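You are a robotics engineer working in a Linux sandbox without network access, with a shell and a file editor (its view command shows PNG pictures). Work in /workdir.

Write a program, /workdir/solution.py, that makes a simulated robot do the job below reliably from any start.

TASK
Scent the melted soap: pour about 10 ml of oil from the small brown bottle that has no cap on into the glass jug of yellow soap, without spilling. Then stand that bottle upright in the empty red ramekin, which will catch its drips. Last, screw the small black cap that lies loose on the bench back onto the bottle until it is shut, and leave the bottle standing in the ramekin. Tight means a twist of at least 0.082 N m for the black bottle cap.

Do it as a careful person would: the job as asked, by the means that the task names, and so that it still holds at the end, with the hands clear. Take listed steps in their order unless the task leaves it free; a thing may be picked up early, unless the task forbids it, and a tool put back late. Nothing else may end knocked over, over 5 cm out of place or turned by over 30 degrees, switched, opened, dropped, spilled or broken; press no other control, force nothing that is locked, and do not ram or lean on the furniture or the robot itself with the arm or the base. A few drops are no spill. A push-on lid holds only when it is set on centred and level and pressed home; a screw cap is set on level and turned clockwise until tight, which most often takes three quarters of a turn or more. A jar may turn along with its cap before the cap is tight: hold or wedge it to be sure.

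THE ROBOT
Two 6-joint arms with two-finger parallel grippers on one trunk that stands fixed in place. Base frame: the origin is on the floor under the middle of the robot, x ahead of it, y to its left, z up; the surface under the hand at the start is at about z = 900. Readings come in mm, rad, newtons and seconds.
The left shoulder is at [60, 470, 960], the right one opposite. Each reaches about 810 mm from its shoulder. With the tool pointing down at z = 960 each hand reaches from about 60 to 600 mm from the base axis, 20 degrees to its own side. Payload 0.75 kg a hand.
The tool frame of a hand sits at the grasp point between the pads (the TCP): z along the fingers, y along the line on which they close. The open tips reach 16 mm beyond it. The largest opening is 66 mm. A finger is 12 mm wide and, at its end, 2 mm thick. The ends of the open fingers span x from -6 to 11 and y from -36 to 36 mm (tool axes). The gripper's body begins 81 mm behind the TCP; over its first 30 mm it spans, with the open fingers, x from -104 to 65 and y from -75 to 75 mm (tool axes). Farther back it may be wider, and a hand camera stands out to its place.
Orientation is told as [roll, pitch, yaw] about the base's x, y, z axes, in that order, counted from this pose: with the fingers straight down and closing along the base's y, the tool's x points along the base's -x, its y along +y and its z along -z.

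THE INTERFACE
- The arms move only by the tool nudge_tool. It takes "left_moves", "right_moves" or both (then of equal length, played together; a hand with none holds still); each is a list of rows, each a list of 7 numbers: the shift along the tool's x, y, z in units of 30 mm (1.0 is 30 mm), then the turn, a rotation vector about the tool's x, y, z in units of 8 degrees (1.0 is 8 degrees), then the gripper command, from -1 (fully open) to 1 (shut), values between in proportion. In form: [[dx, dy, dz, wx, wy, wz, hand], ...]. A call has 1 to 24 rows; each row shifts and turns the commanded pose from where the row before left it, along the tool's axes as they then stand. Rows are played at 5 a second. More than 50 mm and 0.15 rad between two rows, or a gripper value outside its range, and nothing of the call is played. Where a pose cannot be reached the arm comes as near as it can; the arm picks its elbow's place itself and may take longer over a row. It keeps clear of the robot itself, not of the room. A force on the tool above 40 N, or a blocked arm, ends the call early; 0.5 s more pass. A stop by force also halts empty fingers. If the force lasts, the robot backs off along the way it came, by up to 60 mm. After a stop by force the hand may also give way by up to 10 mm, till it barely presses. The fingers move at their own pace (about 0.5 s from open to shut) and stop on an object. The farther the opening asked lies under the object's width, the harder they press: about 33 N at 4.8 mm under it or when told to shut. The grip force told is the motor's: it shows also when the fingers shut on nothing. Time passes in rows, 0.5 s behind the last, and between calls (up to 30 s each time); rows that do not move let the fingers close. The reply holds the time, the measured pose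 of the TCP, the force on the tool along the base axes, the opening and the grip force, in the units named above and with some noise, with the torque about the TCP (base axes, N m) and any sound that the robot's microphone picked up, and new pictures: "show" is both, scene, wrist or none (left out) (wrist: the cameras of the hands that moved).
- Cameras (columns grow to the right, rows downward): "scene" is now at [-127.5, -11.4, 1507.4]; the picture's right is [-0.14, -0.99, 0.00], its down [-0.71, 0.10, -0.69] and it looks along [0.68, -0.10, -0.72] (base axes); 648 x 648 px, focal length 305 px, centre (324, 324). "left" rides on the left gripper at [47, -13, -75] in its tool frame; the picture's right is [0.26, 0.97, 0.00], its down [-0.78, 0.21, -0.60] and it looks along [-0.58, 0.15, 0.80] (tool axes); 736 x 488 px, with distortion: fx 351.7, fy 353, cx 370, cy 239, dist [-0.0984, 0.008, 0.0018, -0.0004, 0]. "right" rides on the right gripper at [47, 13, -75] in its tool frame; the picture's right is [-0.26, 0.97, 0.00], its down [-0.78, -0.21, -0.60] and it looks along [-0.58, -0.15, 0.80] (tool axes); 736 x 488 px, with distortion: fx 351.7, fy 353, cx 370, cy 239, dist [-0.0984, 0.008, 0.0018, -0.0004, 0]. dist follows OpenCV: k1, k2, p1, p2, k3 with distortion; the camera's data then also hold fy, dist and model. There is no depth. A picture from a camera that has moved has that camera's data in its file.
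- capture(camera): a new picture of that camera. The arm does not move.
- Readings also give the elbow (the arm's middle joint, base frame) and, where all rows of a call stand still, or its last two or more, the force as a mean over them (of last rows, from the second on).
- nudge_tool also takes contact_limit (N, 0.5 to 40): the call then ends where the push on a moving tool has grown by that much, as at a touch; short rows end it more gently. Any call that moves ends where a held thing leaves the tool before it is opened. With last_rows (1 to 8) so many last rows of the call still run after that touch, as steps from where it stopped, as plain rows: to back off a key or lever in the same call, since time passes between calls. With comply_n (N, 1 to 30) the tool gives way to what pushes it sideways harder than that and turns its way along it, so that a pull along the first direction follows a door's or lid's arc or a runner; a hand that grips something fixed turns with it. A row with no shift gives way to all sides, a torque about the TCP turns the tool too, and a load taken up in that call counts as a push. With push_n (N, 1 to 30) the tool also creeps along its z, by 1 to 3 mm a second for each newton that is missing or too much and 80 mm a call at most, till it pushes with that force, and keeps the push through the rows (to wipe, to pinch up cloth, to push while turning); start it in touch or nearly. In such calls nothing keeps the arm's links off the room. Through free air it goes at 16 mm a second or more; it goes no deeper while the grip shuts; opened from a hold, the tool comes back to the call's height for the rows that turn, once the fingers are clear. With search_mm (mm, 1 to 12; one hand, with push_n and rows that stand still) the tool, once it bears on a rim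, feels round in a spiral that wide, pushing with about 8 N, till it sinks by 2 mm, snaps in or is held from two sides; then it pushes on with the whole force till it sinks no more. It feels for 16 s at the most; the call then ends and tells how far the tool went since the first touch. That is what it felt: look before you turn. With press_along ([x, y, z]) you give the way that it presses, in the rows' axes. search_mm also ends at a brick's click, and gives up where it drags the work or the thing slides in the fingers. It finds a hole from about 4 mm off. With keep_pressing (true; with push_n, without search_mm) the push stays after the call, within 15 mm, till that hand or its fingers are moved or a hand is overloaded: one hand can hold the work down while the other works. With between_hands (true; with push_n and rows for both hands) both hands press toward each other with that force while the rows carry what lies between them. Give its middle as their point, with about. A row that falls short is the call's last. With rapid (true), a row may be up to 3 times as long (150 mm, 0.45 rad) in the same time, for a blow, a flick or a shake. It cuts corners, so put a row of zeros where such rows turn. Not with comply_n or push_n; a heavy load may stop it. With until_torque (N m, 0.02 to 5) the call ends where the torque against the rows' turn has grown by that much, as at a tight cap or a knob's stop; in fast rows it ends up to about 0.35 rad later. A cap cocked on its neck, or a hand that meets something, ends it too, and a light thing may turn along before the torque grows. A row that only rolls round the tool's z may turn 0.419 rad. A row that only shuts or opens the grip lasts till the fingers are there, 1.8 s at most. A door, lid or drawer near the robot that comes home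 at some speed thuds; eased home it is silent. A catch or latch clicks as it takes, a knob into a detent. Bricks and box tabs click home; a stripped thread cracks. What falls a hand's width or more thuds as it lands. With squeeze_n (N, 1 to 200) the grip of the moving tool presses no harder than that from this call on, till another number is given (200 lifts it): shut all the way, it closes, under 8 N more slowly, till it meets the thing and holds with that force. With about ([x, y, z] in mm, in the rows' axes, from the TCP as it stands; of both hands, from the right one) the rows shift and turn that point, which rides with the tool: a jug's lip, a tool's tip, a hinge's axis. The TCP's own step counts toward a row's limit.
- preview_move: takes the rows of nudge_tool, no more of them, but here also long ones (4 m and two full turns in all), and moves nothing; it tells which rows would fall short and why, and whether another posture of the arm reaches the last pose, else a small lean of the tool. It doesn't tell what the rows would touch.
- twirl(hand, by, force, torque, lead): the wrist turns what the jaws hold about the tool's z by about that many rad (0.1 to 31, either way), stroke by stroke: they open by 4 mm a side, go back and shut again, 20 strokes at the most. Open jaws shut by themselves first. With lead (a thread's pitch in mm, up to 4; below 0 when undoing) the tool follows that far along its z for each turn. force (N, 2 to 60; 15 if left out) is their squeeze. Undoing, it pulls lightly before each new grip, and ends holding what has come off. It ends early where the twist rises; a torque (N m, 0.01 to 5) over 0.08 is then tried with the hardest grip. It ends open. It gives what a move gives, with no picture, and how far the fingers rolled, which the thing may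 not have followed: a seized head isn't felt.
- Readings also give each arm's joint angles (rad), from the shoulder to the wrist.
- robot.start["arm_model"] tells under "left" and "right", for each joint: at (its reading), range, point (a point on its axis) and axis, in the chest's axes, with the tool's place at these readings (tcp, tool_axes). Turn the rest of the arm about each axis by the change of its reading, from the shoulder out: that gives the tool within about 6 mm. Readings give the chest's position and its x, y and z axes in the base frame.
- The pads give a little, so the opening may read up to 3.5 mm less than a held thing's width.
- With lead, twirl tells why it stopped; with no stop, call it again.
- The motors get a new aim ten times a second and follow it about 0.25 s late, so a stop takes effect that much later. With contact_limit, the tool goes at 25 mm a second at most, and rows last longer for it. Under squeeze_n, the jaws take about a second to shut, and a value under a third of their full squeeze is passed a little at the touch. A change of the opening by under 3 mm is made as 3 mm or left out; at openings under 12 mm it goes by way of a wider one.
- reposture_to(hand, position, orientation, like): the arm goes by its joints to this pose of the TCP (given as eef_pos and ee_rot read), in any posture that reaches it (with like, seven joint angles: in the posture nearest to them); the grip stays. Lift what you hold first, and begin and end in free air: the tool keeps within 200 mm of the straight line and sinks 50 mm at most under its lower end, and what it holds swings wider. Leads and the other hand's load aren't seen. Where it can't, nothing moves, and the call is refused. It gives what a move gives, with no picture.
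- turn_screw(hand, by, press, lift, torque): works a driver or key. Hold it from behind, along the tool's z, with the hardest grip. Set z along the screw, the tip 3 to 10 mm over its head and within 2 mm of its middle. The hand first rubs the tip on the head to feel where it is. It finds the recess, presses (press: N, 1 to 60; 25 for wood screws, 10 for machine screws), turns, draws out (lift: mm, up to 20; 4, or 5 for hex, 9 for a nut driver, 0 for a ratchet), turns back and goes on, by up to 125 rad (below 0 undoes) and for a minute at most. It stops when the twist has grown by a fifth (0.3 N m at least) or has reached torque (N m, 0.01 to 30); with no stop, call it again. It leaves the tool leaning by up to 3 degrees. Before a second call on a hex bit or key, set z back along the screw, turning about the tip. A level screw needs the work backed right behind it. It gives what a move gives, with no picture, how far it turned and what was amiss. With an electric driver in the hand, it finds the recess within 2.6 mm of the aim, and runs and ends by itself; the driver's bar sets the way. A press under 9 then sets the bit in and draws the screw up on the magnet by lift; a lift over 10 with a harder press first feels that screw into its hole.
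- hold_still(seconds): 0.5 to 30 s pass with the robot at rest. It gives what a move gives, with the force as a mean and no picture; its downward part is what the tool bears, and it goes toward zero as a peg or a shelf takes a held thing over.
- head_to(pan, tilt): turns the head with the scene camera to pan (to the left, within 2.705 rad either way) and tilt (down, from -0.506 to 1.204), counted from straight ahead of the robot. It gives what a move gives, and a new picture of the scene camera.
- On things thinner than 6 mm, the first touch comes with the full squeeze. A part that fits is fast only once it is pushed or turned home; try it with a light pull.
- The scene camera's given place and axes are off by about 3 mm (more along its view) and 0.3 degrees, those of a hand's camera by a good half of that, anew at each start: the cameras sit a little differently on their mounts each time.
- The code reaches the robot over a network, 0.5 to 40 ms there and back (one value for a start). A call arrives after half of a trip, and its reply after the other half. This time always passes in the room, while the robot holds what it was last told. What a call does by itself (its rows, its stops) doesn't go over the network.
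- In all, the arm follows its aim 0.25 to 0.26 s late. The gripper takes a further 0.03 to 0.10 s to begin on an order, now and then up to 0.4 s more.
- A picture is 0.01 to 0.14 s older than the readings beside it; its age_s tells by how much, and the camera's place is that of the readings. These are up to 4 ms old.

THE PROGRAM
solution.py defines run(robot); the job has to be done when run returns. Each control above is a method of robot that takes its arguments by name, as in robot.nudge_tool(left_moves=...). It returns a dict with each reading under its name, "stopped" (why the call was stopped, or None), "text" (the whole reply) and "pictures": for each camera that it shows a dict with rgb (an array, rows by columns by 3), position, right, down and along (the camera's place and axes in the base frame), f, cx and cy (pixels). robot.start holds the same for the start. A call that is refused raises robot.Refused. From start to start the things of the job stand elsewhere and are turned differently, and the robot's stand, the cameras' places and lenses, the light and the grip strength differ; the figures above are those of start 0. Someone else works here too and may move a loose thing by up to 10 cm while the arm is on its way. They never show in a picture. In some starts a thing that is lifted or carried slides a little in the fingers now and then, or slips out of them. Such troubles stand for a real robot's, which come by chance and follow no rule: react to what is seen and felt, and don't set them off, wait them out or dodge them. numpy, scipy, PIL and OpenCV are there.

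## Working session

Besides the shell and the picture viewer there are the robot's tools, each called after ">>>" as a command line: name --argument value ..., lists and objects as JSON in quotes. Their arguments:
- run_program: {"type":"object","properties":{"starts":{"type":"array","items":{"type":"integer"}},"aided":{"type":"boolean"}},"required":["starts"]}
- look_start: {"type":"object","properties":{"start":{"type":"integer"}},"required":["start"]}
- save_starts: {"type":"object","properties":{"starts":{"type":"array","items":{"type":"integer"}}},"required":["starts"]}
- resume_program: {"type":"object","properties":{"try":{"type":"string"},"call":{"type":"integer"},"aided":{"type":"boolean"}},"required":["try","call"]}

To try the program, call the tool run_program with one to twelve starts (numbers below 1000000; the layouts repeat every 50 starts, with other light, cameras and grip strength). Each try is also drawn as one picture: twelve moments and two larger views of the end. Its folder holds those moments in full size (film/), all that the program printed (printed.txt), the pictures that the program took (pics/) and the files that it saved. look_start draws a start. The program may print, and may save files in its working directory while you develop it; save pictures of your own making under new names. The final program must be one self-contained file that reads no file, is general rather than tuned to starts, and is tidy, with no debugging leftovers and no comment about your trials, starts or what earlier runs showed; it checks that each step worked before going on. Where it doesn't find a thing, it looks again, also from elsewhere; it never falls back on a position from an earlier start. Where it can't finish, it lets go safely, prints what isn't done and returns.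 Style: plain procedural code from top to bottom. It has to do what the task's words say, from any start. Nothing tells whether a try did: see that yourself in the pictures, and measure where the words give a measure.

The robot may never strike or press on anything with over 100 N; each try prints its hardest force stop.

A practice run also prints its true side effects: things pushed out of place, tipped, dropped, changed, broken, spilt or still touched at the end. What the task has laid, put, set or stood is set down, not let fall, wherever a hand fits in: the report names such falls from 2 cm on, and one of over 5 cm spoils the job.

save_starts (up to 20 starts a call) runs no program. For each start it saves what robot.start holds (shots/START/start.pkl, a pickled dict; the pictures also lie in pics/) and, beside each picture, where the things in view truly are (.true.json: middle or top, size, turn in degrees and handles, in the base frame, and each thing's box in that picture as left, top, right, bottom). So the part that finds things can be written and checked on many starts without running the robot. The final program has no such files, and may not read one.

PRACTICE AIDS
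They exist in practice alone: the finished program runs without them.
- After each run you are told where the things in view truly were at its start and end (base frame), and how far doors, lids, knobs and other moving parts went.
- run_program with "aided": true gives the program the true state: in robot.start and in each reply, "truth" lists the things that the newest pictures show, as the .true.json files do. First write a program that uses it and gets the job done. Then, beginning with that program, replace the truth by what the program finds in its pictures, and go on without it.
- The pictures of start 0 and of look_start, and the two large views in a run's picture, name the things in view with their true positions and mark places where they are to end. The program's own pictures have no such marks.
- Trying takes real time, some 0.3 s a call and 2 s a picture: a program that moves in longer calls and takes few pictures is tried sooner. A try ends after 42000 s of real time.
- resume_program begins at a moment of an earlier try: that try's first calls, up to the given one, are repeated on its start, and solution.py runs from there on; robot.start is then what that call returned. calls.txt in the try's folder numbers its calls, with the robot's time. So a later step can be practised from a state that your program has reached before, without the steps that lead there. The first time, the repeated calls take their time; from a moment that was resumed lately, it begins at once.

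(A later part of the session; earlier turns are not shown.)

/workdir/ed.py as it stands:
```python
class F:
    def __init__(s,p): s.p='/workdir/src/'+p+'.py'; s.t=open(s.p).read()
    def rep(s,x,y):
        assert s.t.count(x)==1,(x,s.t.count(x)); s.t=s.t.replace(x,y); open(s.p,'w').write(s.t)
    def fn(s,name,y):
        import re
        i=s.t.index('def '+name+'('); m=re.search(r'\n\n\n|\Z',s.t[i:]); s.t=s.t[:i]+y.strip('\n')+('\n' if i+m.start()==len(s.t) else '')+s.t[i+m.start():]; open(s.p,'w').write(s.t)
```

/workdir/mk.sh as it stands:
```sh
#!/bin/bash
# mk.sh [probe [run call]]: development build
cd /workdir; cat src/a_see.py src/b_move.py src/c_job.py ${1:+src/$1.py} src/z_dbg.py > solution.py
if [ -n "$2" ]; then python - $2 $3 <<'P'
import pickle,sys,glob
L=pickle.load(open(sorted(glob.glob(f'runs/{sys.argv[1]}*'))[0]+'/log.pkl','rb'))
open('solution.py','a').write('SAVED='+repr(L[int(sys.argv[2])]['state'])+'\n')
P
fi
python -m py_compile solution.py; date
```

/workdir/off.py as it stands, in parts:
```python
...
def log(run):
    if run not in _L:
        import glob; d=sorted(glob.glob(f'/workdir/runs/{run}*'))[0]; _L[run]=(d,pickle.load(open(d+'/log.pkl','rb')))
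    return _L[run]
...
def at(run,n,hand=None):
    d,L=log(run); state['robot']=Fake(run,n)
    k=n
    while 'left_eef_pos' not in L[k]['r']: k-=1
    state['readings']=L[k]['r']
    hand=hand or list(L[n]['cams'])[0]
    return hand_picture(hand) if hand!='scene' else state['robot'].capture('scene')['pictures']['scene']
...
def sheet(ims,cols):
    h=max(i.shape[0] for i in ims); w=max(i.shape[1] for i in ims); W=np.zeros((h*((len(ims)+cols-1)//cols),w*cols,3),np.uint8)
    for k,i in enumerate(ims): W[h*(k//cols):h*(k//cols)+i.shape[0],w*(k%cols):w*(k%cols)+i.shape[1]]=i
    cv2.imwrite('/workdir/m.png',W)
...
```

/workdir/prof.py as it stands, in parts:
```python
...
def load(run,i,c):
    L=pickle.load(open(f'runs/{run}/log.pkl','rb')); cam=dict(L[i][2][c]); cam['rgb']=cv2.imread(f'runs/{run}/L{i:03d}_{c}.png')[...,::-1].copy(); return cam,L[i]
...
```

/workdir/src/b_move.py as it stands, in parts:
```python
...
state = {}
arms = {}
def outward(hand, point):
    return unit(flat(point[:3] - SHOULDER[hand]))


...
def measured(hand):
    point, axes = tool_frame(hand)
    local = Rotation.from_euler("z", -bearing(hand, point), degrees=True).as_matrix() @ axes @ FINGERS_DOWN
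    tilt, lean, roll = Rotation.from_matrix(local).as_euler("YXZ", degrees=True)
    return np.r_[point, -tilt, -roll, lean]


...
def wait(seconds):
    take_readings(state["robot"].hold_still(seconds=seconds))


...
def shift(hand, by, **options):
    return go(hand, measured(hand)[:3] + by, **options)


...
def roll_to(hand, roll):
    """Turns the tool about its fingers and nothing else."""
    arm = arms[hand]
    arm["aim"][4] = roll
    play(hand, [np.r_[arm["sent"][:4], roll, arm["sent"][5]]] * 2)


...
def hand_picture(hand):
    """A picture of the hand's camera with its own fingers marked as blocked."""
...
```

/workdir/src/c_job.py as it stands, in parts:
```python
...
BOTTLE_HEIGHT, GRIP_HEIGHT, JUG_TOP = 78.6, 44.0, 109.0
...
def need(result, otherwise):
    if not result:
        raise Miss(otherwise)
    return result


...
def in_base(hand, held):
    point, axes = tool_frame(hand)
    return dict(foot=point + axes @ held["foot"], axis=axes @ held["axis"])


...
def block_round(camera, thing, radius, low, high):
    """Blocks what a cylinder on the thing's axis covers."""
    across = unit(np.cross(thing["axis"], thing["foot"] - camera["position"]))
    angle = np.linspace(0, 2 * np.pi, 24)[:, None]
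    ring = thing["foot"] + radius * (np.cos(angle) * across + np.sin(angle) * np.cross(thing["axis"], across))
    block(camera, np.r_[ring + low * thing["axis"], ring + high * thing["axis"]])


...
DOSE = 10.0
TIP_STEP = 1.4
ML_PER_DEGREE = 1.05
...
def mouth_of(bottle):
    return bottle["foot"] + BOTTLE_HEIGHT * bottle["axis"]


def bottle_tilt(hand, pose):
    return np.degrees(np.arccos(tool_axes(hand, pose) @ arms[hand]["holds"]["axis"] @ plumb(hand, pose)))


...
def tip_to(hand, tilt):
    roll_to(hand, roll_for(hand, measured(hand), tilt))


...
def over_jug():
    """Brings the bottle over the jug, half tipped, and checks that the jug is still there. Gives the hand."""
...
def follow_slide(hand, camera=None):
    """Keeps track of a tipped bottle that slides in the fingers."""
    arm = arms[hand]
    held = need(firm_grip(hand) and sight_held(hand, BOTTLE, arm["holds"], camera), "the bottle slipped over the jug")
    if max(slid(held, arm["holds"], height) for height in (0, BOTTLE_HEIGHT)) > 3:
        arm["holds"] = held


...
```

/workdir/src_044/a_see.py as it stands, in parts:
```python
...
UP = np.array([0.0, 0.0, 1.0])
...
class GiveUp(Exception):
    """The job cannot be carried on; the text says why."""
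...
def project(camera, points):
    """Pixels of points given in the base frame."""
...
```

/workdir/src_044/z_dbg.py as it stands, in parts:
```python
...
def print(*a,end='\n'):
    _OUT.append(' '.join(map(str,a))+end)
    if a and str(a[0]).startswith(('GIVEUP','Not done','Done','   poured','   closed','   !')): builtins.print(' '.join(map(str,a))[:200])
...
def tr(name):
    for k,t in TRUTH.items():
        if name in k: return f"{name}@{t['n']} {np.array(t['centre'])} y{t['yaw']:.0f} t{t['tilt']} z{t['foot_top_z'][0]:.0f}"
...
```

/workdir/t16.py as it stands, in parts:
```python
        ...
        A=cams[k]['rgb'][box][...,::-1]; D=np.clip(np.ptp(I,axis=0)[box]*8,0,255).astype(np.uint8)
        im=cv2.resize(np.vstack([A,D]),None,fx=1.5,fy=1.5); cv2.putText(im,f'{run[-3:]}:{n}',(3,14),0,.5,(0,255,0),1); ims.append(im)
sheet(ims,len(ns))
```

```bash
cd /workdir && cat > t18.py <<'E'
from off import *
R=pickle.load(open('pours.pkl','rb'))
def feats(s,thr=0.045):
    zone=s['zone']
    images=[np.log(cv2.GaussianBlur(p.astype(np.float32),(0,0),1.5)+20) for p in s['rgb']]
    images=np.array([i-np.median(i[zone],0) for i in images]); med=np.median(images,0)
    edges=cv2.morphologyEx(med.mean(-1),cv2.MORPH_GRADIENT,np.ones((9,9),np.uint8))
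    D=(np.abs(images-med).max(-1)-edges)*zone
    return [(d>thr).sum() for d in D],[cv2.connectedComponents((d>thr).astype(np.uint8))[0]-1 for d in D],[d.max() for d in D]
if __name__=='__main__':
    F={r:[(s['true'],s['est'],s['val'])+feats(s) for s in o] for r,o in R.items()}
    pickle.dump(F,open('pourf.pkl','wb'))
    for name,sel in (('jug',lambda r:r[:3] not in('039','050')),('bench',lambda r:r[:3] in('039','050'))):
        print(name)
        for t in range(74,94):
            S=[s for r,o in F.items() if sel(r) for s in o if s[0]==t]
            if S: print(t,len(S),'wet %.2f'%np.mean([s[2]>.045 for s in S]),'pics',np.mean([np.array(s[4])>0 for s in S],0).round(2).tolist(),'blobs %.1f+-%.1f'%(np.mean([sum(s[4]) for s in S]),np.std([sum(s[4]) for s in S])),'area %.0f+-%.0f'%(np.mean([sum(s[3]) for s in S]),np.std([sum(s[3]) for s in S])))
E
python t18.py
```

```text
jug
74 41 wet 0.00 pics [0.0, 0.0, 0.0] blobs 0.0+-0.0 area 0+-0
75 43 wet 0.00 pics [0.0, 0.0, 0.0] blobs 0.0+-0.0 area 0+-0
76 45 wet 0.00 pics [0.0, 0.0, 0.0] blobs 0.0+-0.0 area 0+-0
77 43 wet 0.02 pics [0.0, 0.02, 0.0] blobs 0.0+-0.2 area 0+-2
78 44 wet 0.05 pics [0.0, 0.02, 0.05] blobs 0.1+-0.3 area 1+-4
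79 41 wet 0.12 pics [0.02, 0.02, 0.1] blobs 0.2+-0.5 area 5+-17
80 47 wet 0.23 pics [0.06, 0.15, 0.02] blobs 0.4+-0.9 area 9+-29
81 40 wet 0.53 pics [0.4, 0.12, 0.18] blobs 1.1+-1.5 area 30+-50
82 41 wet 0.80 pics [0.49, 0.44, 0.34] blobs 2.1+-2.1 area 71+-92
83 44 wet 0.91 pics [0.73, 0.64, 0.36] blobs 3.0+-2.2 area 132+-124
84 44 wet 0.91 pics [0.82, 0.64, 0.59] blobs 4.0+-2.6 area 182+-141
85 38 wet 0.92 pics [0.84, 0.79, 0.71] blobs 4.2+-2.4 area 196+-131
86 45 wet 0.98 pics [0.89, 0.87, 0.89] blobs 5.6+-2.4 area 294+-155
87 46 wet 0.98 pics [0.93, 0.83, 0.83] blobs 5.9+-2.8 area 232+-128
88 37 wet 0.97 pics [0.95, 0.84, 0.86] blobs 5.8+-3.2 area 347+-554
89 39 wet 1.00 pics [0.95, 0.85, 0.67] blobs 5.4+-2.9 area 281+-162
90 30 wet 1.00 pics [1.0, 0.87, 0.77] blobs 6.8+-4.7 area 298+-266
91 25 wet 0.96 pics [0.96, 0.84, 0.76] blobs 7.0+-5.8 area 442+-771
92 7 wet 0.86 pics [0.71, 0.57, 0.57] blobs 4.7+-3.8 area 153+-78
93 1 wet 1.00 pics [1.0, 0.0, 0.0] blobs 1.0+-0.0 area 248+-0
bench
74 13 wet 0.00 pics [0.0, 0.0, 0.0] blobs 0.0+-0.0 area 0+-0
75 10 wet 0.00 pics [0.0, 0.0, 0.0] blobs 0.0+-0.0 area 0+-0
76 5 wet 0.00 pics [0.0, 0.0, 0.0] blobs 0.0+-0.0 area 0+-0
77 13 wet 0.08 pics [0.0, 0.08, 0.0] blobs 0.1+-0.3 area 2+-6
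78 9 wet 0.11 pics [0.0, 0.11, 0.0] blobs 0.2+-0.6 area 1+-3
79 10 wet 0.10 pics [0.0, 0.0, 0.0] blobs 0.0+-0.0 area 0+-0
80 10 wet 0.20 pics [0.1, 0.1, 0.0] blobs 0.2+-0.4 area 1+-1
81 11 wet 0.27 pics [0.0, 0.18, 0.18] blobs 0.4+-0.6 area 20+-39
82 8 wet 0.88 pics [0.38, 0.38, 0.25] blobs 1.0+-0.5 area 30+-21
83 9 wet 0.78 pics [0.56, 0.33, 0.33] blobs 2.3+-1.6 area 100+-79
84 12 wet 0.83 pics [0.5, 0.83, 0.33] blobs 2.4+-1.7 area 96+-61
85 9 wet 1.00 pics [1.0, 0.78, 0.44] blobs 4.1+-1.7 area 191+-100
86 9 wet 0.89 pics [0.89, 0.78, 0.56] blobs 4.1+-2.2 area 188+-127
87 12 wet 1.00 pics [1.0, 0.67, 0.58] blobs 4.0+-1.6 area 210+-136
88 11 wet 1.00 pics [0.91, 0.64, 0.64] blobs 3.9+-1.7 area 209+-99
89 3 wet 1.00 pics [1.0, 0.67, 1.0] blobs 5.7+-1.7 area 182+-103
90 10 wet 0.80 pics [0.7, 0.6, 0.6] blobs 3.7+-2.9 area 178+-145
91 5 wet 1.00 pics [0.8, 0.8, 0.8] blobs 4.0+-1.4 area 222+-150
92 3 wet 1.00 pics [1.0, 1.0, 1.0] blobs 7.0+-1.4 area 258+-117
93 3 wet 1.00 pics [1.0, 1.0, 1.0] blobs 7.3+-2.6 area 337+-33
```

```bash
cd /workdir && cat > t19.py <<'E'
import pickle,numpy as np
F=pickle.load(open('pourf.pkl','rb')); F={r:o for r,o in F.items() if r not in('041_start46','041_start10','041_start40')}
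ML={'050_start%d'%s:m for s,m in zip((113,114,122,123,124,126,127,128,129,130),(8,12,9,12,9,10,7,12,13,13))}
def run(w,K):
    T={}
    for r,o in F.items():
        o=o[-12:]; tr=np.array([s[0] for s in o],float); est=np.array([s[1] for s in o]); t=est+np.mean((tr-est)[-8:])
        c=np.cumsum([w(s) for s in o]).astype(float)
        if c[-1]<K: x=t[-1]+1.4*(K-c[-1])/max((c[-1]-c[-4])/3,.5)
        else:
            i=np.argmax(c>=K); x=t[i]-(t[i]-t[i-1])*(c[i]-K)/(c[i]-c[i-1])
        T[r]=(x,ML[r]-(t[-1]-x) if r in ML else np.nan)
    j=np.array([v[0] for r,v in T.items() if r[:3] not in('039','050')]); b=np.array([v for r,v in T.items() if r[:3] in('039','050')])
    return f"K{K}: {j.mean():.1f} s{j.std():.2f} [{j.min()-j.mean():.1f},{j.max()-j.mean():.1f}] b{b[:,0].std():.2f} ml{np.nanmean(b[:,1]):.1f}s{np.nanstd(b[:,1]):.2f}"
for name,w,Ks in (('steps',lambda s:s[2]>.045,(2,3,4)),('pics',lambda s:sum(np.array(s[4])>0),(3,5,7)),('blob2',lambda s:np.minimum(s[4],2).sum(),(4,7,10)),('blob4',lambda s:np.minimum(s[4],4).sum(),(5,8,12)),
   ('area100',lambda s:np.minimum(s[3],100).sum(),(150,300,500)),('area50',lambda s:np.minimum(s[3],50).sum(),(100,200,300)),('steparea',lambda s:min(sum(s[3]),100),(100,200,300)),('pics.15',lambda s:sum(np.array(s[5])>.15),(2,3,5))):
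    print(name,' | '.join(run(w,K) for K in Ks))
E
python t19.py
```

```text
steps K2: 83.0 s1.21 [-3.8,2.6] b2.06 ml3.2s2.61 | K3: 84.6 s1.31 [-3.3,5.3] b1.63 ml4.9s1.99 | K4: 86.1 s1.24 [-3.0,4.7] b1.61 ml6.4s1.83
pics K3: 82.9 s1.16 [-3.8,2.4] b1.11 ml3.4s1.52 | K5: 84.1 s1.08 [-2.9,2.9] b0.89 ml4.7s1.35 | K7: 85.4 s1.06 [-2.3,3.2] b1.08 ml5.8s1.47
blob2 K4: 82.9 s1.12 [-3.8,2.4] b1.01 ml3.3s1.32 | K7: 84.2 s1.01 [-2.2,2.6] b0.85 ml4.6s1.16 | K10: 85.2 s1.05 [-2.4,2.8] b0.90 ml5.7s0.92
blob4 K5: 83.0 s1.14 [-2.9,2.3] b1.00 ml3.6s1.32 | K8: 84.2 s1.13 [-2.4,2.2] b0.89 ml4.7s1.23 | K12: 85.3 s1.20 [-2.9,2.3] b1.00 ml6.0s0.96
area100 K150: 83.0 s1.17 [-3.1,2.6] b0.92 ml3.2s1.22 | K300: 84.6 s1.17 [-2.6,3.0] b1.00 ml4.7s1.19 | K500: 86.3 s1.37 [-2.6,5.1] b1.79 ml6.6s0.96
area50 K100: 82.9 s1.08 [-3.1,2.8] b0.82 ml3.3s1.15 | K200: 84.6 s1.06 [-2.4,2.6] b0.83 ml4.8s1.21 | K300: 86.0 s1.14 [-2.4,2.7] b0.99 ml6.4s1.06
steparea K100: 82.6 s1.09 [-2.7,2.6] b0.93 ml2.9s1.35 | K200: 84.5 s1.14 [-2.5,3.6] b1.01 ml4.4s1.45 | K300: 86.1 s1.21 [-2.3,4.6] b1.02 ml5.8s1.41
pics.15 K2: 83.3 s1.33 [-3.7,3.1] b1.16 ml3.4s1.47 | K3: 84.3 s1.42 [-4.2,3.3] b1.25 ml4.4s1.43 | K5: 86.0 s1.51 [-3.0,4.4] b1.86 ml5.8s1.73
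```

```bash
cd /workdir && cp -r src src_050 && python - <<'E'
from ed import F
c=F('c_job')
c.rep('''ML_PER_DEGREE = 1.05
''','''ML_PER_DEGREE = 1.05
# The oil runs steadily once so many drops have been counted; the tilt reached by then lets out so many ml.
STEADY_DROPS, STEADY_ML = 20, 5.7
''')
c.fn('oil_runs','''
def count_drops(hand):
    """Counts the falling drops, up to two a picture, as spots under the bottle's mouth in which six pictures
    of the still hand differ. Edges in the background are left out, since they flicker with the least tremor."""
    pictures = []
    for _ in range(6):
        pictures.append(hand_picture(hand))
        time.sleep(0.09)
    follow_slide(hand, pictures[0])
    camera, bottle = pictures[-1], in_base(hand, arms[hand]["holds"])
    block_round(camera, bottle, 17.2, 0, 53)
    block_round(camera, bottle, 9.2, 50, BOTTLE_HEIGHT - 0.3)
    below = dict(camera, blocked=np.zeros_like(camera["blocked"]))
    block_round(below, dict(foot=bottle["foot"] + (BOTTLE_HEIGHT - 3) * bottle["axis"], axis=-UP), 15, 0, 60)
    zone = (below["blocked"] > 0) & (camera["blocked"] == 0)
    need(zone.any(), "the bottle's mouth is hidden")
    images = [np.log(cv2.GaussianBlur(picture["rgb"].astype(np.float32), (0, 0), 1.5) + 20) for picture in pictures]
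    images = np.array([image - np.median(image[zone], 0) for image in images])
    still = np.median(images, 0)
    edges = cv2.morphologyEx(still.mean(-1), cv2.MORPH_GRADIENT, np.ones((9, 9), np.uint8))
    spots = zone & (np.abs(images - still).max(-1) - edges > 0.045)
    print('   stir', state['robot'].n, round(bottle_tilt(hand, measured(hand)), 1), [cv2.connectedComponents(image.astype(np.uint8))[0] - 1 for image in spots], round(state['readings']['clock'], 1))
    return sum(min(cv2.connectedComponents(image.astype(np.uint8))[0] - 1, 2) for image in spots)
''')
c.fn('pour','''
def pour():
    """Tips the bottle in small steps till the oil runs steadily, whatever its filling,
    then on by the angle that lets out the rest of the dose."""
    before, drops = state["poured"], 0
    if before > 0.8 * DOSE:
        return
    hand = over_jug()
    for tilt in np.arange(72.0, 101.0, TIP_STEP):
        tip_to(hand, tilt)
        new = count_drops(hand)
        drops += new
        state["poured"] = before + STEADY_ML * min(drops / STEADY_DROPS, 1)
        if drops >= STEADY_DROPS or state["poured"] >= DOSE:
            break
    else:
        raise GiveUp("too little oil was seen to leave the bottle")
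    tilt -= TIP_STEP * max(drops - STEADY_DROPS, 0) / new
    part = max(DOSE - state["poured"], 0) / 3
    for _ in range(3):
        tilt += part / ML_PER_DEGREE
        tip_to(hand, tilt)
        state["poured"] += part
        follow_slide(hand)
    wait(8)
    print('   poured', drops, round(tilt, 1), bottle_tilt(hand, measured(hand)).round(1), measured(hand)[3].round(), hand_picture(hand) and tr('oil bottle'))
    tip_to(hand, 45)
    wait(2)
    roll_to(hand, 0)
    shift(hand, 15 * UP - 25 * outward(hand, measured(hand)), step=8)
''')
E
./mk.sh p9
```

```text
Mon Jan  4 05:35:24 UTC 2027
```

>>> run_program --starts '[127,130,131,132,133,134,135,136,137,138]' --aided true

```text
start 127: the program ran to its end; ended at 72 s after 119 calls; force stops 0; side effects: spilled 11 ml or g; lemongrass oil is still touched; something was spilt; picture: runs/051_start127/film.png
truly, at the start (base frame, mm): lemongrass oil bottle middle [492.0, -245.0, 939.0], turned -35.0 degrees; glass measuring jug middle [706.0, -152.0, 954.0], turned 113.0 degrees; ramekin middle [482.0, 25.0, 923.0], turned -107.0 degrees; microwave time dial middle [615.0, 533.0, 1046.0], turned to 0.0 degrees (shut 0.0, open 330.0); microwave start button middle [627.0, 512.0, 946.0], slid to -0.0 (shut 0.0, open 2.0); microwave stop button middle [622.0, 556.0, 946.0], slid to -0.0 (shut 0.0, open 2.0); microwave door middle [613.0, 764.0, 1041.0], turned to 0.0 degrees (shut 0.0, open 100.0); black bottle cap middle [600.0, -276.0, 908.0], turned -83.0 degrees
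truly, at the end (base frame, mm): lemongrass oil bottle middle [482.0, -116.0, 1078.0], turned -24.0 degrees; glass measuring jug middle [706.0, -152.0, 954.0], turned 113.0 degrees; ramekin middle [482.0, 25.0, 923.0], turned -107.0 degrees; black bottle cap middle [600.0, -276.0, 908.0], turned -83.0 degrees; stirring spoon middle [735.0, -130.0, 965.0], turned 175.0 degrees; microwave time dial middle [615.0, 533.0, 1046.0], turned to 0.0 degrees (shut 0.0, open 330.0); small dish middle [775.0, 40.0, 916.0], turned -83.0 degrees; microwave start button middle [627.0, 512.0, 946.0], slid to -0.0 (shut 0.0, open 2.0); soap mould middle [672.0, -414.0, 914.0], turned -83.0 degrees; microwave stop button middle [622.0, 556.0, 946.0], slid to -0.0 (shut 0.0, open 2.0); kitchen scale tare button middle [563.0, 233.0, 919.0], slid to -0.0 (shut 0.0, open 2.0); teaspoon middle [700.0, 144.0, 907.0], turned 12.0 degrees; microwave door middle [613.0, 764.0, 1041.0], turned to 0.0 degrees (shut 0.0, open 100.0)
truly, parts that move: microwave time dial turns from 0 (shut) to 330 (open) degrees: 0 at the start, 0 to 0 on the way, 0 at the end; microwave start button slides from 0 (shut) to 2 (open) mm: -0 at the start, -0 to -0 on the way, -0 at the end; microwave stop button slides from 0 (shut) to 2 (open) mm: -0 at the start, -0 to -0 on the way, -0 at the end; microwave door turns from 0 (shut) to 100 (open) degrees: 0 at the start, 0 to 0 on the way, 0 at the end; kitchen scale tare button slides from 0 (shut) to 2 (open) mm: -0 at the start, -0 to -0 on the way, -0 at the end; spray button slides from 0 (shut) to 6 (open) mm: -0 at the start, -0 to -0 on the way, -0 at the end
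   poured 25 90.5 90.4 59.0 oil bottle@115 [ 501.  -97. 1068.] y165 t91 z1046

start 130: the program ran to its end; ended at 72 s after 119 calls; force stops 0; side effects: spilled 10 ml or g; lemongrass oil is still touched; something was spilt; picture: runs/051_start130/film.png
truly, at the start (base frame, mm): lemongrass oil bottle middle [345.0, -140.0, 939.0], turned 177.0 degrees; glass measuring jug middle [655.0, -96.0, 954.0], turned 107.0 degrees; ramekin middle [378.0, 173.0, 923.0], turned 93.0 degrees; soap mould middle [590.0, -477.0, 914.0], turned -90.0 degrees; microwave time dial middle [646.0, 594.0, 1046.0], turned to 0.0 degrees (shut 0.0, open 330.0); soap mould middle [590.0, -352.0, 914.0], turned -90.0 degrees; microwave start button middle [655.0, 572.0, 946.0], slid to -0.0 (shut 0.0, open 2.0); black bottle cap middle [535.0, -208.0, 908.0], turned -90.0 degrees; kitchen scale middle [644.0, 358.0, 909.0], turned -90.0 degrees; microwave stop button middle [655.0, 616.0, 946.0], slid to -0.0 (shut 0.0, open 2.0)
truly, at the end (base frame, mm): lemongrass oil bottle middle [408.0, -34.0, 1072.0], turned 177.0 degrees; glass measuring jug middle [655.0, -96.0, 954.0], turned 107.0 degrees; ramekin middle [378.0, 173.0, 923.0], turned 93.0 degrees; black bottle cap middle [535.0, -208.0, 908.0], turned -90.0 degrees; stirring spoon middle [686.0, -78.0, 965.0], turned 168.0 degrees; microwave time dial middle [646.0, 594.0, 1046.0], turned to 0.0 degrees (shut 0.0, open 330.0); kitchen scale tare button middle [558.0, 303.0, 919.0], slid to -0.0 (shut 0.0, open 2.0); small dish middle [746.0, 86.0, 916.0], turned -90.0 degrees; teaspoon middle [684.0, 198.0, 907.0], turned 5.0 degrees; microwave start button middle [655.0, 572.0, 946.0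], slid to -0.0 (shut 0.0, open 2.0); kitchen scale middle [644.0, 358.0, 909.0], turned -90.0 degrees; microwave stop button middle [655.0, 616.0, 946.0], slid to -0.0 (shut 0.0, open 2.0)
truly, parts that move: microwave time dial turns from 0 (shut) to 330 (open) degrees: 0 at the start, 0 to 0 on the way, 0 at the end; microwave start button slides from 0 (shut) to 2 (open) mm: -0 at the start, -0 to -0 on the way, -0 at the end; microwave stop button slides from 0 (shut) to 2 (open) mm: -0 at the start, -0 to -0 on the way, -0 at the end; kitchen scale tare button slides from 0 (shut) to 2 (open) mm: -0 at the start, -0 to -0 on the way, -0 at the end
   poured 21 91.3 91.3 61.0 oil bottle@115 [ 423.  -13. 1064.] y-3 t90 z1045

start 131: the program ran to its end; ended at 74 s after 127 calls; force stops 0; side effects: spilled 12 ml or g; lemongrass oil is still touched; something was spilt; picture: runs/051_start131/film.png
truly, at the start (base frame, mm): lemongrass oil bottle middle [510.0, -237.0, 939.0], turned -36.0 degrees; glass measuring jug middle [685.0, -232.0, 954.0], turned 102.0 degrees; ramekin middle [491.0, 34.0, 923.0], turned -82.0 degrees; black bottle cap middle [557.0, -334.0, 908.0], turned -94.0 degrees; microwave time dial middle [728.0, 457.0, 1046.0], turned to 0.0 degrees (shut 0.0, open 330.0)
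truly, at the end (base frame, mm): lemongrass oil bottle middle [312.0, 22.0, 1072.0], turned -3.0 degrees; glass measuring jug middle [685.0, -232.0, 954.0], turned 102.0 degrees; ramekin middle [491.0, 34.0, 923.0], turned -82.0 degrees; kitchen scale tare button middle [618.0, 173.0, 919.0], slid to -0.0 (shut 0.0, open 2.0); microwave time dial middle [728.0, 457.0, 1046.0], turned to 0.0 degrees (shut 0.0, open 330.0)
truly, parts that move: microwave time dial turns from 0 (shut) to 330 (open) degrees: 0 at the start, 0 to 0 on the way, 0 at the end; spray button slides from 0 (shut) to 6 (open) mm: -0 at the start, -0 to -0 on the way, -0 at the end; kitchen scale tare button slides from 0 (shut) to 2 (open) mm: -0 at the start, -0 to -0 on the way, -0 at the end
   poured 20 92.9 92.8 60.0 oil bottle@123 [ 321.   50. 1067.] y-172 t91 z1044

start 132: the program ran to its end; ended at 69 s after 119 calls; force stops 0; side effects: spilled 10 ml or g; lemongrass oil is still touched; something was spilt; picture: runs/051_start132/film.png
truly, at the start (base frame, mm): lemongrass oil bottle middle [464.0, 37.0, 939.0], turned 90.0 degrees; glass measuring jug middle [664.0, 61.0, 954.0], turned 113.0 degrees; ramekin middle [530.0, 271.0, 923.0], turned 9.0 degrees; kitchen scale tare button middle [519.0, 445.0, 919.0], slid to -0.0 (shut 0.0, open 2.0); kitchen scale middle [598.0, 510.0, 909.0], turned -83.0 degrees; microwave start button middle [584.0, 725.0, 946.0], slid to -0.0 (shut 0.0, open 2.0); soap mould middle [645.0, -325.0, 914.0], turned -83.0 degrees
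truly, at the end (base frame, mm): lemongrass oil bottle middle [409.0, 30.0, 1066.0], turned 90.0 degrees; glass measuring jug middle [664.0, 61.0, 954.0], turned 113.0 degrees; ramekin middle [530.0, 271.0, 923.0], turned 9.0 degrees; black bottle cap middle [558.0, -64.0, 908.0], turned -83.0 degrees; stirring spoon middle [692.0, 83.0, 965.0], turned 175.0 degrees; soap mould middle [630.0, -201.0, 914.0], turned -83.0 degrees; soap mould middle [729.0, -189.0, 914.0], turned -83.0 degrees; small dish middle [732.0, 253.0, 916.0], turned -83.0 degrees; soap mould middle [645.0, -325.0, 914.0], turned -83.0 degrees
truly, parts that move: kitchen scale tare button slides from 0 (shut) to 2 (open) mm: -0 at the start, -0 to -0 on the way, -0 at the end; microwave start button slides from 0 (shut) to 2 (open) mm: -0 at the start, -0 to -0 on the way, -0 at the end
   poured 25 90.3 89.9 64.0 oil bottle@115 [ 420.   -1. 1069.] y-179 t89 z1050

start 133: the program ran to its end; ended at 72 s after 102 calls; force stops 0; side effects: spilled 4 ml or g; lemongrass oil is still touched; something was spilt; picture: runs/051_start133/film.png
truly, at the start (base frame, mm): lemongrass oil bottle middle [566.0, -132.0, 939.0], turned -51.0 degrees; glass measuring jug middle [720.0, -180.0, 954.0], turned 113.0 degrees; ramekin middle [487.0, 7.0, 923.0], turned -48.0 degrees; microwave time dial middle [636.0, 505.0, 1046.0], turned to 0.0 degrees (shut 0.0, open 330.0); microwave start button middle [648.0, 484.0, 946.0], slid to -0.0 (shut 0.0, open 2.0); microwave stop button middle [643.0, 528.0, 946.0], slid to -0.0 (shut 0.0, open 2.0); microwave door middle [636.0, 736.0, 1041.0], turned to 0.0 degrees (shut 0.0, open 100.0)
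truly, at the end (base frame, mm): lemongrass oil bottle middle [293.0, 30.0, 1076.0], turned -19.0 degrees; glass measuring jug middle [720.0, -180.0, 954.0], turned 113.0 degrees; ramekin middle [487.0, 7.0, 923.0], turned -48.0 degrees; microwave time dial middle [636.0, 505.0, 1046.0], turned to 0.0 degrees (shut 0.0, open 330.0); kitchen scale tare button middle [580.0, 206.0, 919.0], slid to -0.0 (shut 0.0, open 2.0); microwave start button middle [648.0, 484.0, 946.0], slid to -0.0 (shut 0.0, open 2.0); microwave stop button middle [643.0, 528.0, 946.0], slid to -0.0 (shut 0.0, open 2.0); microwave door middle [636.0, 736.0, 1041.0], turned to 0.0 degrees (shut 0.0, open 100.0)
truly, parts that move: microwave time dial turns from 0 (shut) to 330 (open) degrees: 0 at the start, 0 to 0 on the way, 0 at the end; microwave start button slides from 0 (shut) to 2 (open) mm: -0 at the start, -0 to -0 on the way, -0 at the end; microwave stop button slides from 0 (shut) to 2 (open) mm: -0 at the start, -0 to -0 on the way, -0 at the end; microwave door turns from 0 (shut) to 100 (open) degrees: 0 at the start, 0 to 0 on the way, 0 at the end; kitchen scale tare button slides from 0 (shut) to 2 (open) mm: -0 at the start, -0 to -0 on the way, -0 at the end; spray button slides from 0 (shut) to 6 (open) mm: -0 at the start, -0 to -0 on the way, -0 at the end
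   poured 21 87.1 87.2 60.0 oil bottle@98 [ 303.   53. 1064.] y-159 t86 z1039

start 134: the program ran to its end; ended at 77 s after 128 calls; force stops 0; side effects: spilled 11 ml or g; lemongrass oil is still touched; something was spilt; picture: runs/051_start134/film.png
truly, at the start (base frame, mm): lemongrass oil bottle middle [364.0, 2.0, 939.0], turned 6.0 degrees; glass measuring jug middle [636.0, -48.0, 954.0], turned 108.0 degrees; ramekin middle [413.0, 271.0, 923.0], turned 158.0 degrees; kitchen scale tare button middle [530.0, 348.0, 919.0], slid to -0.0 (shut 0.0, open 2.0); microwave time dial middle [612.0, 642.0, 1046.0], turned to 0.0 degrees (shut 0.0, open 330.0); soap mould middle [580.0, -431.0, 914.0], turned -89.0 degrees; kitchen scale middle [615.0, 405.0, 909.0], turned -89.0 degrees; soap mould middle [577.0, -306.0, 914.0], turned -89.0 degrees; microwave start button middle [622.0, 620.0, 946.0], slid to -0.0 (shut 0.0, open 2.0); microwave stop button middle [621.0, 664.0, 946.0], slid to -0.0 (shut 0.0, open 2.0)
truly, at the end (base frame, mm): lemongrass oil bottle middle [369.0, -9.0, 1073.0], turned 9.0 degrees; glass measuring jug middle [636.0, -48.0, 954.0], turned 108.0 degrees; ramekin middle [413.0, 271.0, 923.0], turned 158.0 degrees; black bottle cap middle [518.0, -162.0, 908.0], turned -89.0 degrees; stirring spoon middle [666.0, -29.0, 965.0], turned 169.0 degrees; kitchen scale tare button middle [530.0, 348.0, 919.0], slid to -0.0 (shut 0.0, open 2.0); microwave time dial middle [612.0, 642.0, 1046.0], turned to 0.0 degrees (shut 0.0, open 330.0); kitchen scale middle [615.0, 405.0, 909.0], turned -89.0 degrees; microwave start button middle [622.0, 620.0, 946.0], slid to -0.0 (shut 0.0, open 2.0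); small dish middle [724.0, 136.0, 916.0], turned -89.0 degrees; microwave stop button middle [621.0, 664.0, 946.0], slid to -0.0 (shut 0.0, open 2.0); teaspoon middle [659.0, 246.0, 907.0], turned 6.0 degrees
truly, parts that move: kitchen scale tare button slides from 0 (shut) to 2 (open) mm: -0 at the start, -0 to -0 on the way, -0 at the end; microwave time dial turns from 0 (shut) to 330 (open) degrees: 0 at the start, 0 to 0 on the way, 0 at the end; microwave start button slides from 0 (shut) to 2 (open) mm: -0 at the start, -0 to -0 on the way, -0 at the end; microwave stop button slides from 0 (shut) to 2 (open) mm: -0 at the start, -0 to -0 on the way, -0 at the end
   poured 24 92.3 92.1 58.0 oil bottle@124 [ 384.   16. 1066.] y172 t91 z1048

start 135: the program ran to its end; ended at 72 s after 119 calls; force stops 0; side effects: spilled 9 ml or g; lemongrass oil is still touched; something was spilt; picture: runs/051_start135/film.png
truly, at the start (base frame, mm): lemongrass oil bottle middle [429.0, 4.0, 939.0], turned -123.0 degrees; glass measuring jug middle [644.0, -66.0, 954.0], turned 107.0 degrees; ramekin middle [515.0, 180.0, 923.0], turned 177.0 degrees; kitchen scale tare button middle [541.0, 331.0, 919.0], slid to -0.0 (shut 0.0, open 2.0); soap mould middle [584.0, -448.0, 914.0], turned -89.0 degrees; microwave time dial middle [626.0, 624.0, 1046.0], turned to 0.0 degrees (shut 0.0, open 330.0); soap mould middle [582.0, -323.0, 914.0], turned -89.0 degrees; kitchen scale middle [626.0, 387.0, 909.0], turned -89.0 degrees; microwave start button middle [635.0, 602.0, 946.0], slid to -0.0 (shut 0.0, open 2.0); microwave stop button middle [634.0, 646.0, 946.0], slid to -0.0 (shut 0.0, open 2.0); black bottle cap middle [525.0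, -179.0, 908.0], turned -89.0 degrees
truly, at the end (base frame, mm): lemongrass oil bottle middle [373.0, -8.0, 1075.0], turned -120.0 degrees; glass measuring jug middle [644.0, -66.0, 954.0], turned 107.0 degrees; ramekin middle [515.0, 180.0, 923.0], turned 177.0 degrees; black bottle cap middle [525.0, -179.0, 908.0], turned -89.0 degrees; stirring spoon middle [674.0, -48.0, 965.0], turned 169.0 degrees; kitchen scale tare button middle [541.0, 331.0, 919.0], slid to -0.0 (shut 0.0, open 2.0); microwave time dial middle [626.0, 624.0, 1046.0], turned to 0.0 degrees (shut 0.0, open 330.0); kitchen scale middle [626.0, 387.0, 909.0], turned -89.0 degrees; microwave start button middle [635.0, 602.0, 946.0], slid to -0.0 (shut 0.0, open 2.0); small dish middle [732.0, 117.0, 916.0], turned -89.0 degrees; microwave stop button middle [634.0, 646.0, 946.0], slid to -0.0 (shut 0.0, open 2.0); teaspoon middle [669.0, 228.0, 907.0], turned 6.0 degrees
truly, parts that move: kitchen scale tare button slides from 0 (shut) to 2 (open) mm: -0 at the start, -0 to -0 on the way, -0 at the end; microwave time dial turns from 0 (shut) to 330 (open) degrees: 0 at the start, 0 to 0 on the way, 0 at the end; microwave start button slides from 0 (shut) to 2 (open) mm: -0 at the start, -0 to -0 on the way, -0 at the end; microwave stop button slides from 0 (shut) to 2 (open) mm: -0 at the start, -0 to -0 on the way, -0 at the end
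   poured 22 91.1 90.9 61.0 oil bottle@115 [ 385.   17. 1067.] y-178 t89 z1043

start 136: the program ran to its end; ended at 67 s after 112 calls; force stops 0; side effects: spilled 10 ml or g; lemongrass oil is still touched; something was spilt; picture: runs/051_start136/film.png
truly, at the start (base frame, mm): lemongrass oil bottle middle [479.0, 29.0, 939.0], turned -72.0 degrees; glass measuring jug middle [629.0, -98.0, 954.0], turned 105.0 degrees; ramekin middle [355.0, 134.0, 923.0], turned -136.0 degrees; soap mould middle [553.0, -477.0, 914.0], turned -92.0 degrees; soap mould middle [556.0, -352.0, 914.0], turned -92.0 degrees; microwave time dial middle [642.0, 593.0, 1046.0], turned to 0.0 degrees (shut 0.0, open 330.0); black bottle cap middle [506.0, -205.0, 908.0], turned -92.0 degrees; microwave start button middle [650.0, 570.0, 946.0], slid to -0.0 (shut 0.0, open 2.0); kitchen scale middle [632.0, 356.0, 909.0], turned -92.0 degrees; soap mould middle [653.0, -480.0, 914.0], turned -92.0 degrees; microwave stop button middle [652.0, 614.0, 946.0], slid to -0.0 (shut 0.0, open 2.0); soap mould middle [656.0, -355.0, 914.0], turned -92.0 degrees
truly, at the end (base frame, mm): lemongrass oil bottle middle [390.0, -32.0, 1074.0], turned -73.0 degrees; glass measuring jug middle [629.0, -98.0, 954.0], turned 105.0 degrees; ramekin middle [355.0, 134.0, 923.0], turned -136.0 degrees; black bottle cap middle [506.0, -205.0, 908.0], turned -92.0 degrees; stirring spoon middle [661.0, -80.0, 965.0], turned 166.0 degrees; microwave time dial middle [642.0, 593.0, 1046.0], turned to 0.0 degrees (shut 0.0, open 330.0); kitchen scale tare button middle [545.0, 304.0, 919.0], slid to -0.0 (shut 0.0, open 2.0); soap mould middle [556.0, -352.0, 914.0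], turned -92.0 degrees; small dish middle [726.0, 82.0, 916.0], turned -92.0 degrees; microwave start button middle [650.0, 570.0, 946.0], slid to -0.0 (shut 0.0, open 2.0); teaspoon middle [668.0, 195.0, 907.0], turned 3.0 degrees; kitchen scale middle [632.0, 356.0, 909.0], turned -92.0 degrees; microwave stop button middle [652.0, 614.0, 946.0], slid to -0.0 (shut 0.0, open 2.0)
truly, parts that move: microwave time dial turns from 0 (shut) to 330 (open) degrees: 0 at the start, 0 to 0 on the way, 0 at the end; microwave start button slides from 0 (shut) to 2 (open) mm: -0 at the start, -0 to -0 on the way, -0 at the end; microwave stop button slides from 0 (shut) to 2 (open) mm: -0 at the start, -0 to -0 on the way, -0 at the end; kitchen scale tare button slides from 0 (shut) to 2 (open) mm: -0 at the start, -0 to -0 on the way, -0 at the end
   poured 21 89.8 89.6 58.0 oil bottle@108 [ 404.  -13. 1061.] y-179 t90 z1042

start 137: the program ran to its end; ended at 77 s after 128 calls; force stops 0; side effects: spilled 12 ml or g; lemongrass oil is still touched; something was spilt; picture: runs/051_start137/film.png
truly, at the start (base frame, mm): lemongrass oil bottle middle [372.0, -44.0, 939.0], turned 62.0 degrees; glass measuring jug middle [662.0, -104.0, 954.0], turned 108.0 degrees; ramekin middle [435.0, 74.0, 923.0], turned -75.0 degrees; microwave time dial middle [636.0, 586.0, 1046.0], turned to 0.0 degrees (shut 0.0, open 330.0); soap mould middle [607.0, -487.0, 914.0], turned -89.0 degrees; soap mould middle [603.0, -362.0, 914.0], turned -89.0 degrees; microwave start button middle [646.0, 564.0, 946.0], slid to -0.0 (shut 0.0, open 2.0); microwave stop button middle [645.0, 608.0, 946.0], slid to -0.0 (shut 0.0, open 2.0); black bottle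 cap middle [545.0, -218.0, 908.0], turned -89.0 degrees; kitchen scale middle [640.0, 350.0, 909.0], turned -89.0 degrees
truly, at the end (base frame, mm): lemongrass oil bottle middle [425.0, -55.0, 1075.0], turned 49.0 degrees; glass measuring jug middle [662.0, -104.0, 954.0], turned 108.0 degrees; ramekin middle [435.0, 74.0, 923.0], turned -75.0 degrees; black bottle cap middle [545.0, -218.0, 908.0], turned -89.0 degrees; stirring spoon middle [692.0, -85.0, 965.0], turned 169.0 degrees; microwave time dial middle [636.0, 586.0, 1046.0], turned to 0.0 degrees (shut 0.0, open 330.0); kitchen scale tare button middle [555.0, 292.0, 919.0], slid to -0.0 (shut 0.0, open 2.0); small dish middle [749.0, 81.0, 916.0], turned -89.0 degrees; microwave start button middle [646.0, 564.0, 946.0], slid to -0.0 (shut 0.0, open 2.0); teaspoon middle [684.0, 191.0, 907.0], turned 6.0 degrees; microwave stop button middle [645.0, 608.0, 946.0], slid to -0.0 (shut 0.0, open 2.0); kitchen scale middle [640.0, 350.0, 909.0], turned -89.0 degrees; soap mould middle [703.0, -359.0, 914.0], turned -89.0 degrees
truly, parts that move: microwave time dial turns from 0 (shut) to 330 (open) degrees: 0 at the start, 0 to 0 on the way, 0 at the end; microwave start button slides from 0 (shut) to 2 (open) mm: -0 at the start, -0 to -0 on the way, -0 at the end; microwave stop button slides from 0 (shut) to 2 (open) mm: -0 at the start, -0 to -0 on the way, -0 at the end; kitchen scale tare button slides from 0 (shut) to 2 (open) mm: -0 at the start, -0 to -0 on the way, -0 at the end
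   poured 22 92.3 92.0 59.0 oil bottle@124 [ 441.  -33. 1065.] y-6 t91 z1041

start 138: the program ran to its end; ended at 67 s after 112 calls; force stops 0; side effects: spilled 8 ml or g; lemongrass oil is still touched; something was spilt; picture: runs/051_start138/film.png
truly, at the start (base frame, mm): lemongrass oil bottle middle [508.0, 106.0, 939.0], turned -108.0 degrees; glass measuring jug middle [711.0, 125.0, 954.0], turned 113.0 degrees; ramekin middle [447.0, 300.0, 923.0], turned -30.0 degrees
truly, at the end (base frame, mm): lemongrass oil bottle middle [433.0, 55.0, 1068.0], turned -123.0 degrees; glass measuring jug middle [711.0, 125.0, 954.0], turned 113.0 degrees; ramekin middle [447.0, 300.0, 923.0], turned -30.0 degrees; black bottle cap middle [604.0, 0.0, 908.0], turned -83.0 degrees; soap mould middle [676.0, -137.0, 914.0], turned -83.0 degrees; soap mould middle [775.0, -125.0, 914.0], turned -83.0 degrees; soap mould middle [691.0, -261.0, 914.0], turned -83.0 degrees
   poured 21 89.9 89.8 62.0 oil bottle@108 [ 448.   29. 1067.] y4 t89 z1043
```

```bash
cd /workdir && for s in 127 130 131 132 133 134 135 136 137 138; do echo $s: $(grep stir runs/051_start$s/out.txt | sed 's/, //g; s/ *stir [0-9]* //; s/\..* \[/:/; s/\].*//'); done; grep -E "stir|miss" runs/051_start133/out.txt; cat > t20.py <<'E'
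from off import *
ims=[]
for a in sys.argv[1:]:
    run,ns=a.split(':'); d,L=log(run); ns=list(map(int,ns.split(',')))
    for n in ns:
        cams=[at(run,k) for k in range(n-5,n+1)]; f=L[n]['fits'][-1][4]; c=project(cams[0],mouth_of(f)-15*UP).astype(int)
        I=np.array([cv2.GaussianBlur(x['rgb'].astype(np.float32),(0,0),1) for x in cams]); I/=np.median(I,(1,2),keepdims=True)/np.median(I); med=np.median(I,0)
        box=(slice(max(c[1]-60,0),c[1]+60),slice(c[0]-100,c[0]+100))
        k=np.abs(I-med)[(slice(None),)+box].reshape(6,-1).max(1).argmax()
        A=cams[k]['rgb'][box][...,::-1]; D=np.clip(np.ptp(I,axis=0)[box]*6,0,255).astype(np.uint8)
        im=cv2.resize(np.vstack([A,D]),None,fx=1.5,fy=1.5); cv2.putText(im,f'{run[-3:]}:{n}',(3,14),0,.5,(0,255,0),1); ims.append(im)
sheet(ims,len(ns))
E
python t20.py 051_start133:$(grep stir runs/051_start133/out.txt | tail -5 | awk '{print $2}' | paste -sd,)
```

```text
127: 72:000000 73:000000 74:000000 76:000000 77:000000 78:000000 80:000000 81:012111 83:000111 84:131100 85:001021 87:222100
130: 71:000000 73:000000 74:000000 76:000000 77:000000 78:000000 80:000000 81:000000 82:120121 84:110110 85:200200 87:311011
131: 71:000000 73:000000 74:000000 76:000000 77:000000 79:000000 80:000010 81:000010 83:110100 84:220000 86:220001 87:200101 88:200000
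132: 71:000000 73:000000 74:000000 76:000000 77:000000 78:000000 80:011000 81:010000 83:101000 84:220232 85:001021 86:200112
133: 71:000000 73:000000 74:000000 76:000000 77:000100 79:000000 80:042000 81:211111 83:212022
134: 71:000000 72:000000 74:000000 75:000000 76:000000 78:000000 80:000000 81:000011 82:000000 84:112011 85:011111 87:100000 88:144441
135: 71:000000 72:000000 74:000000 75:000000 77:000000 78:000000 80:000000 81:010000 82:000020 84:000301 85:214021 87:102221
136: 71:500000 73:000000 74:000000 75:000000 77:000001 78:000000 80:000000 81:010100 82:210111 84:101111 85:011201
137: 71:000000 73:000000 74:000000 75:000000 77:000000 78:000000 80:000000 81:000000 83:110000 84:101010 85:101011 87:311112 88:212000
138: 71:000000 73:000000 74:000000 76:000000 77:000000 79:000000 80:000000 81:100000 83:030022 84:211102 85:353001
   stir 34 71.8 [0, 0, 0, 0, 0, 0] 35.7
   stir 41 73.3 [0, 0, 0, 0, 0, 0] 37.5
   stir 48 74.7 [0, 0, 0, 0, 0, 0] 39.3
   stir 55 76.2 [0, 0, 0, 0, 0, 0] 41.2
   stir 62 77.7 [0, 0, 0, 1, 0, 0] 43.0
   stir 69 79.1 [0, 0, 0, 0, 0, 0] 44.9
   stir 76 80.3 [0, 4, 2, 0, 0, 0] 46.7
   stir 83 81.6 [2, 1, 1, 1, 1, 1] 48.6
   stir 90 83.2 [2, 1, 2, 0, 2, 2] 50.4
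```

View /workdir/m.png

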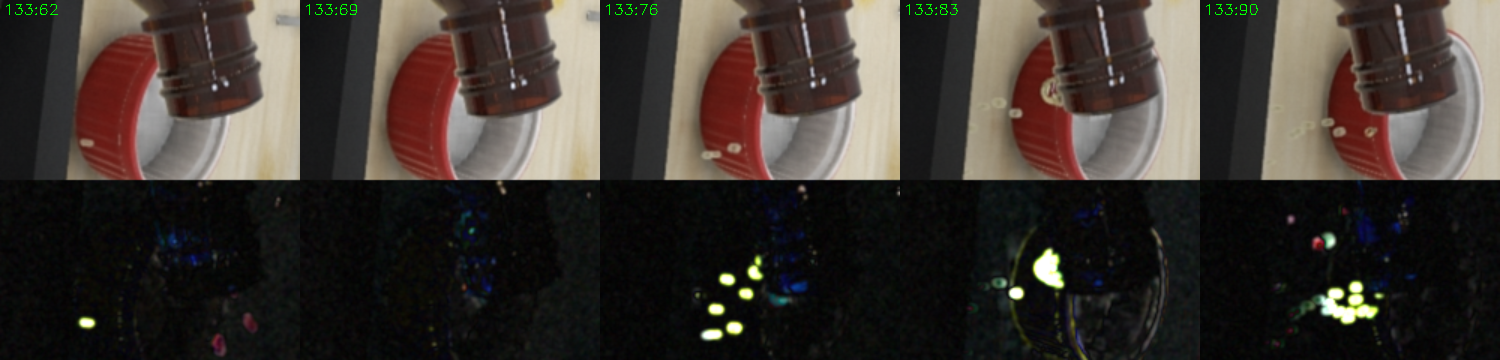

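```bash
cd /workdir && python - <<'E'
from off import *
R=pickle.load(open('pours.pkl','rb')); ims=[]
for r,o in R.items():
    if r[:3] in('039','050'): continue
    s=o[-6]; im=s['rgb'][0][...,::-1].copy(); im[~s['zone']]//=2
    im=cv2.resize(im,(130,130)); cv2.putText(im,r[1:3]+'_'+r[9:],(2,10),0,.35,(0,255,0),1); ims.append(im)
sheet(ims,11)
E
./mk.sh
```

```text
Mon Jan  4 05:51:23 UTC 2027
```

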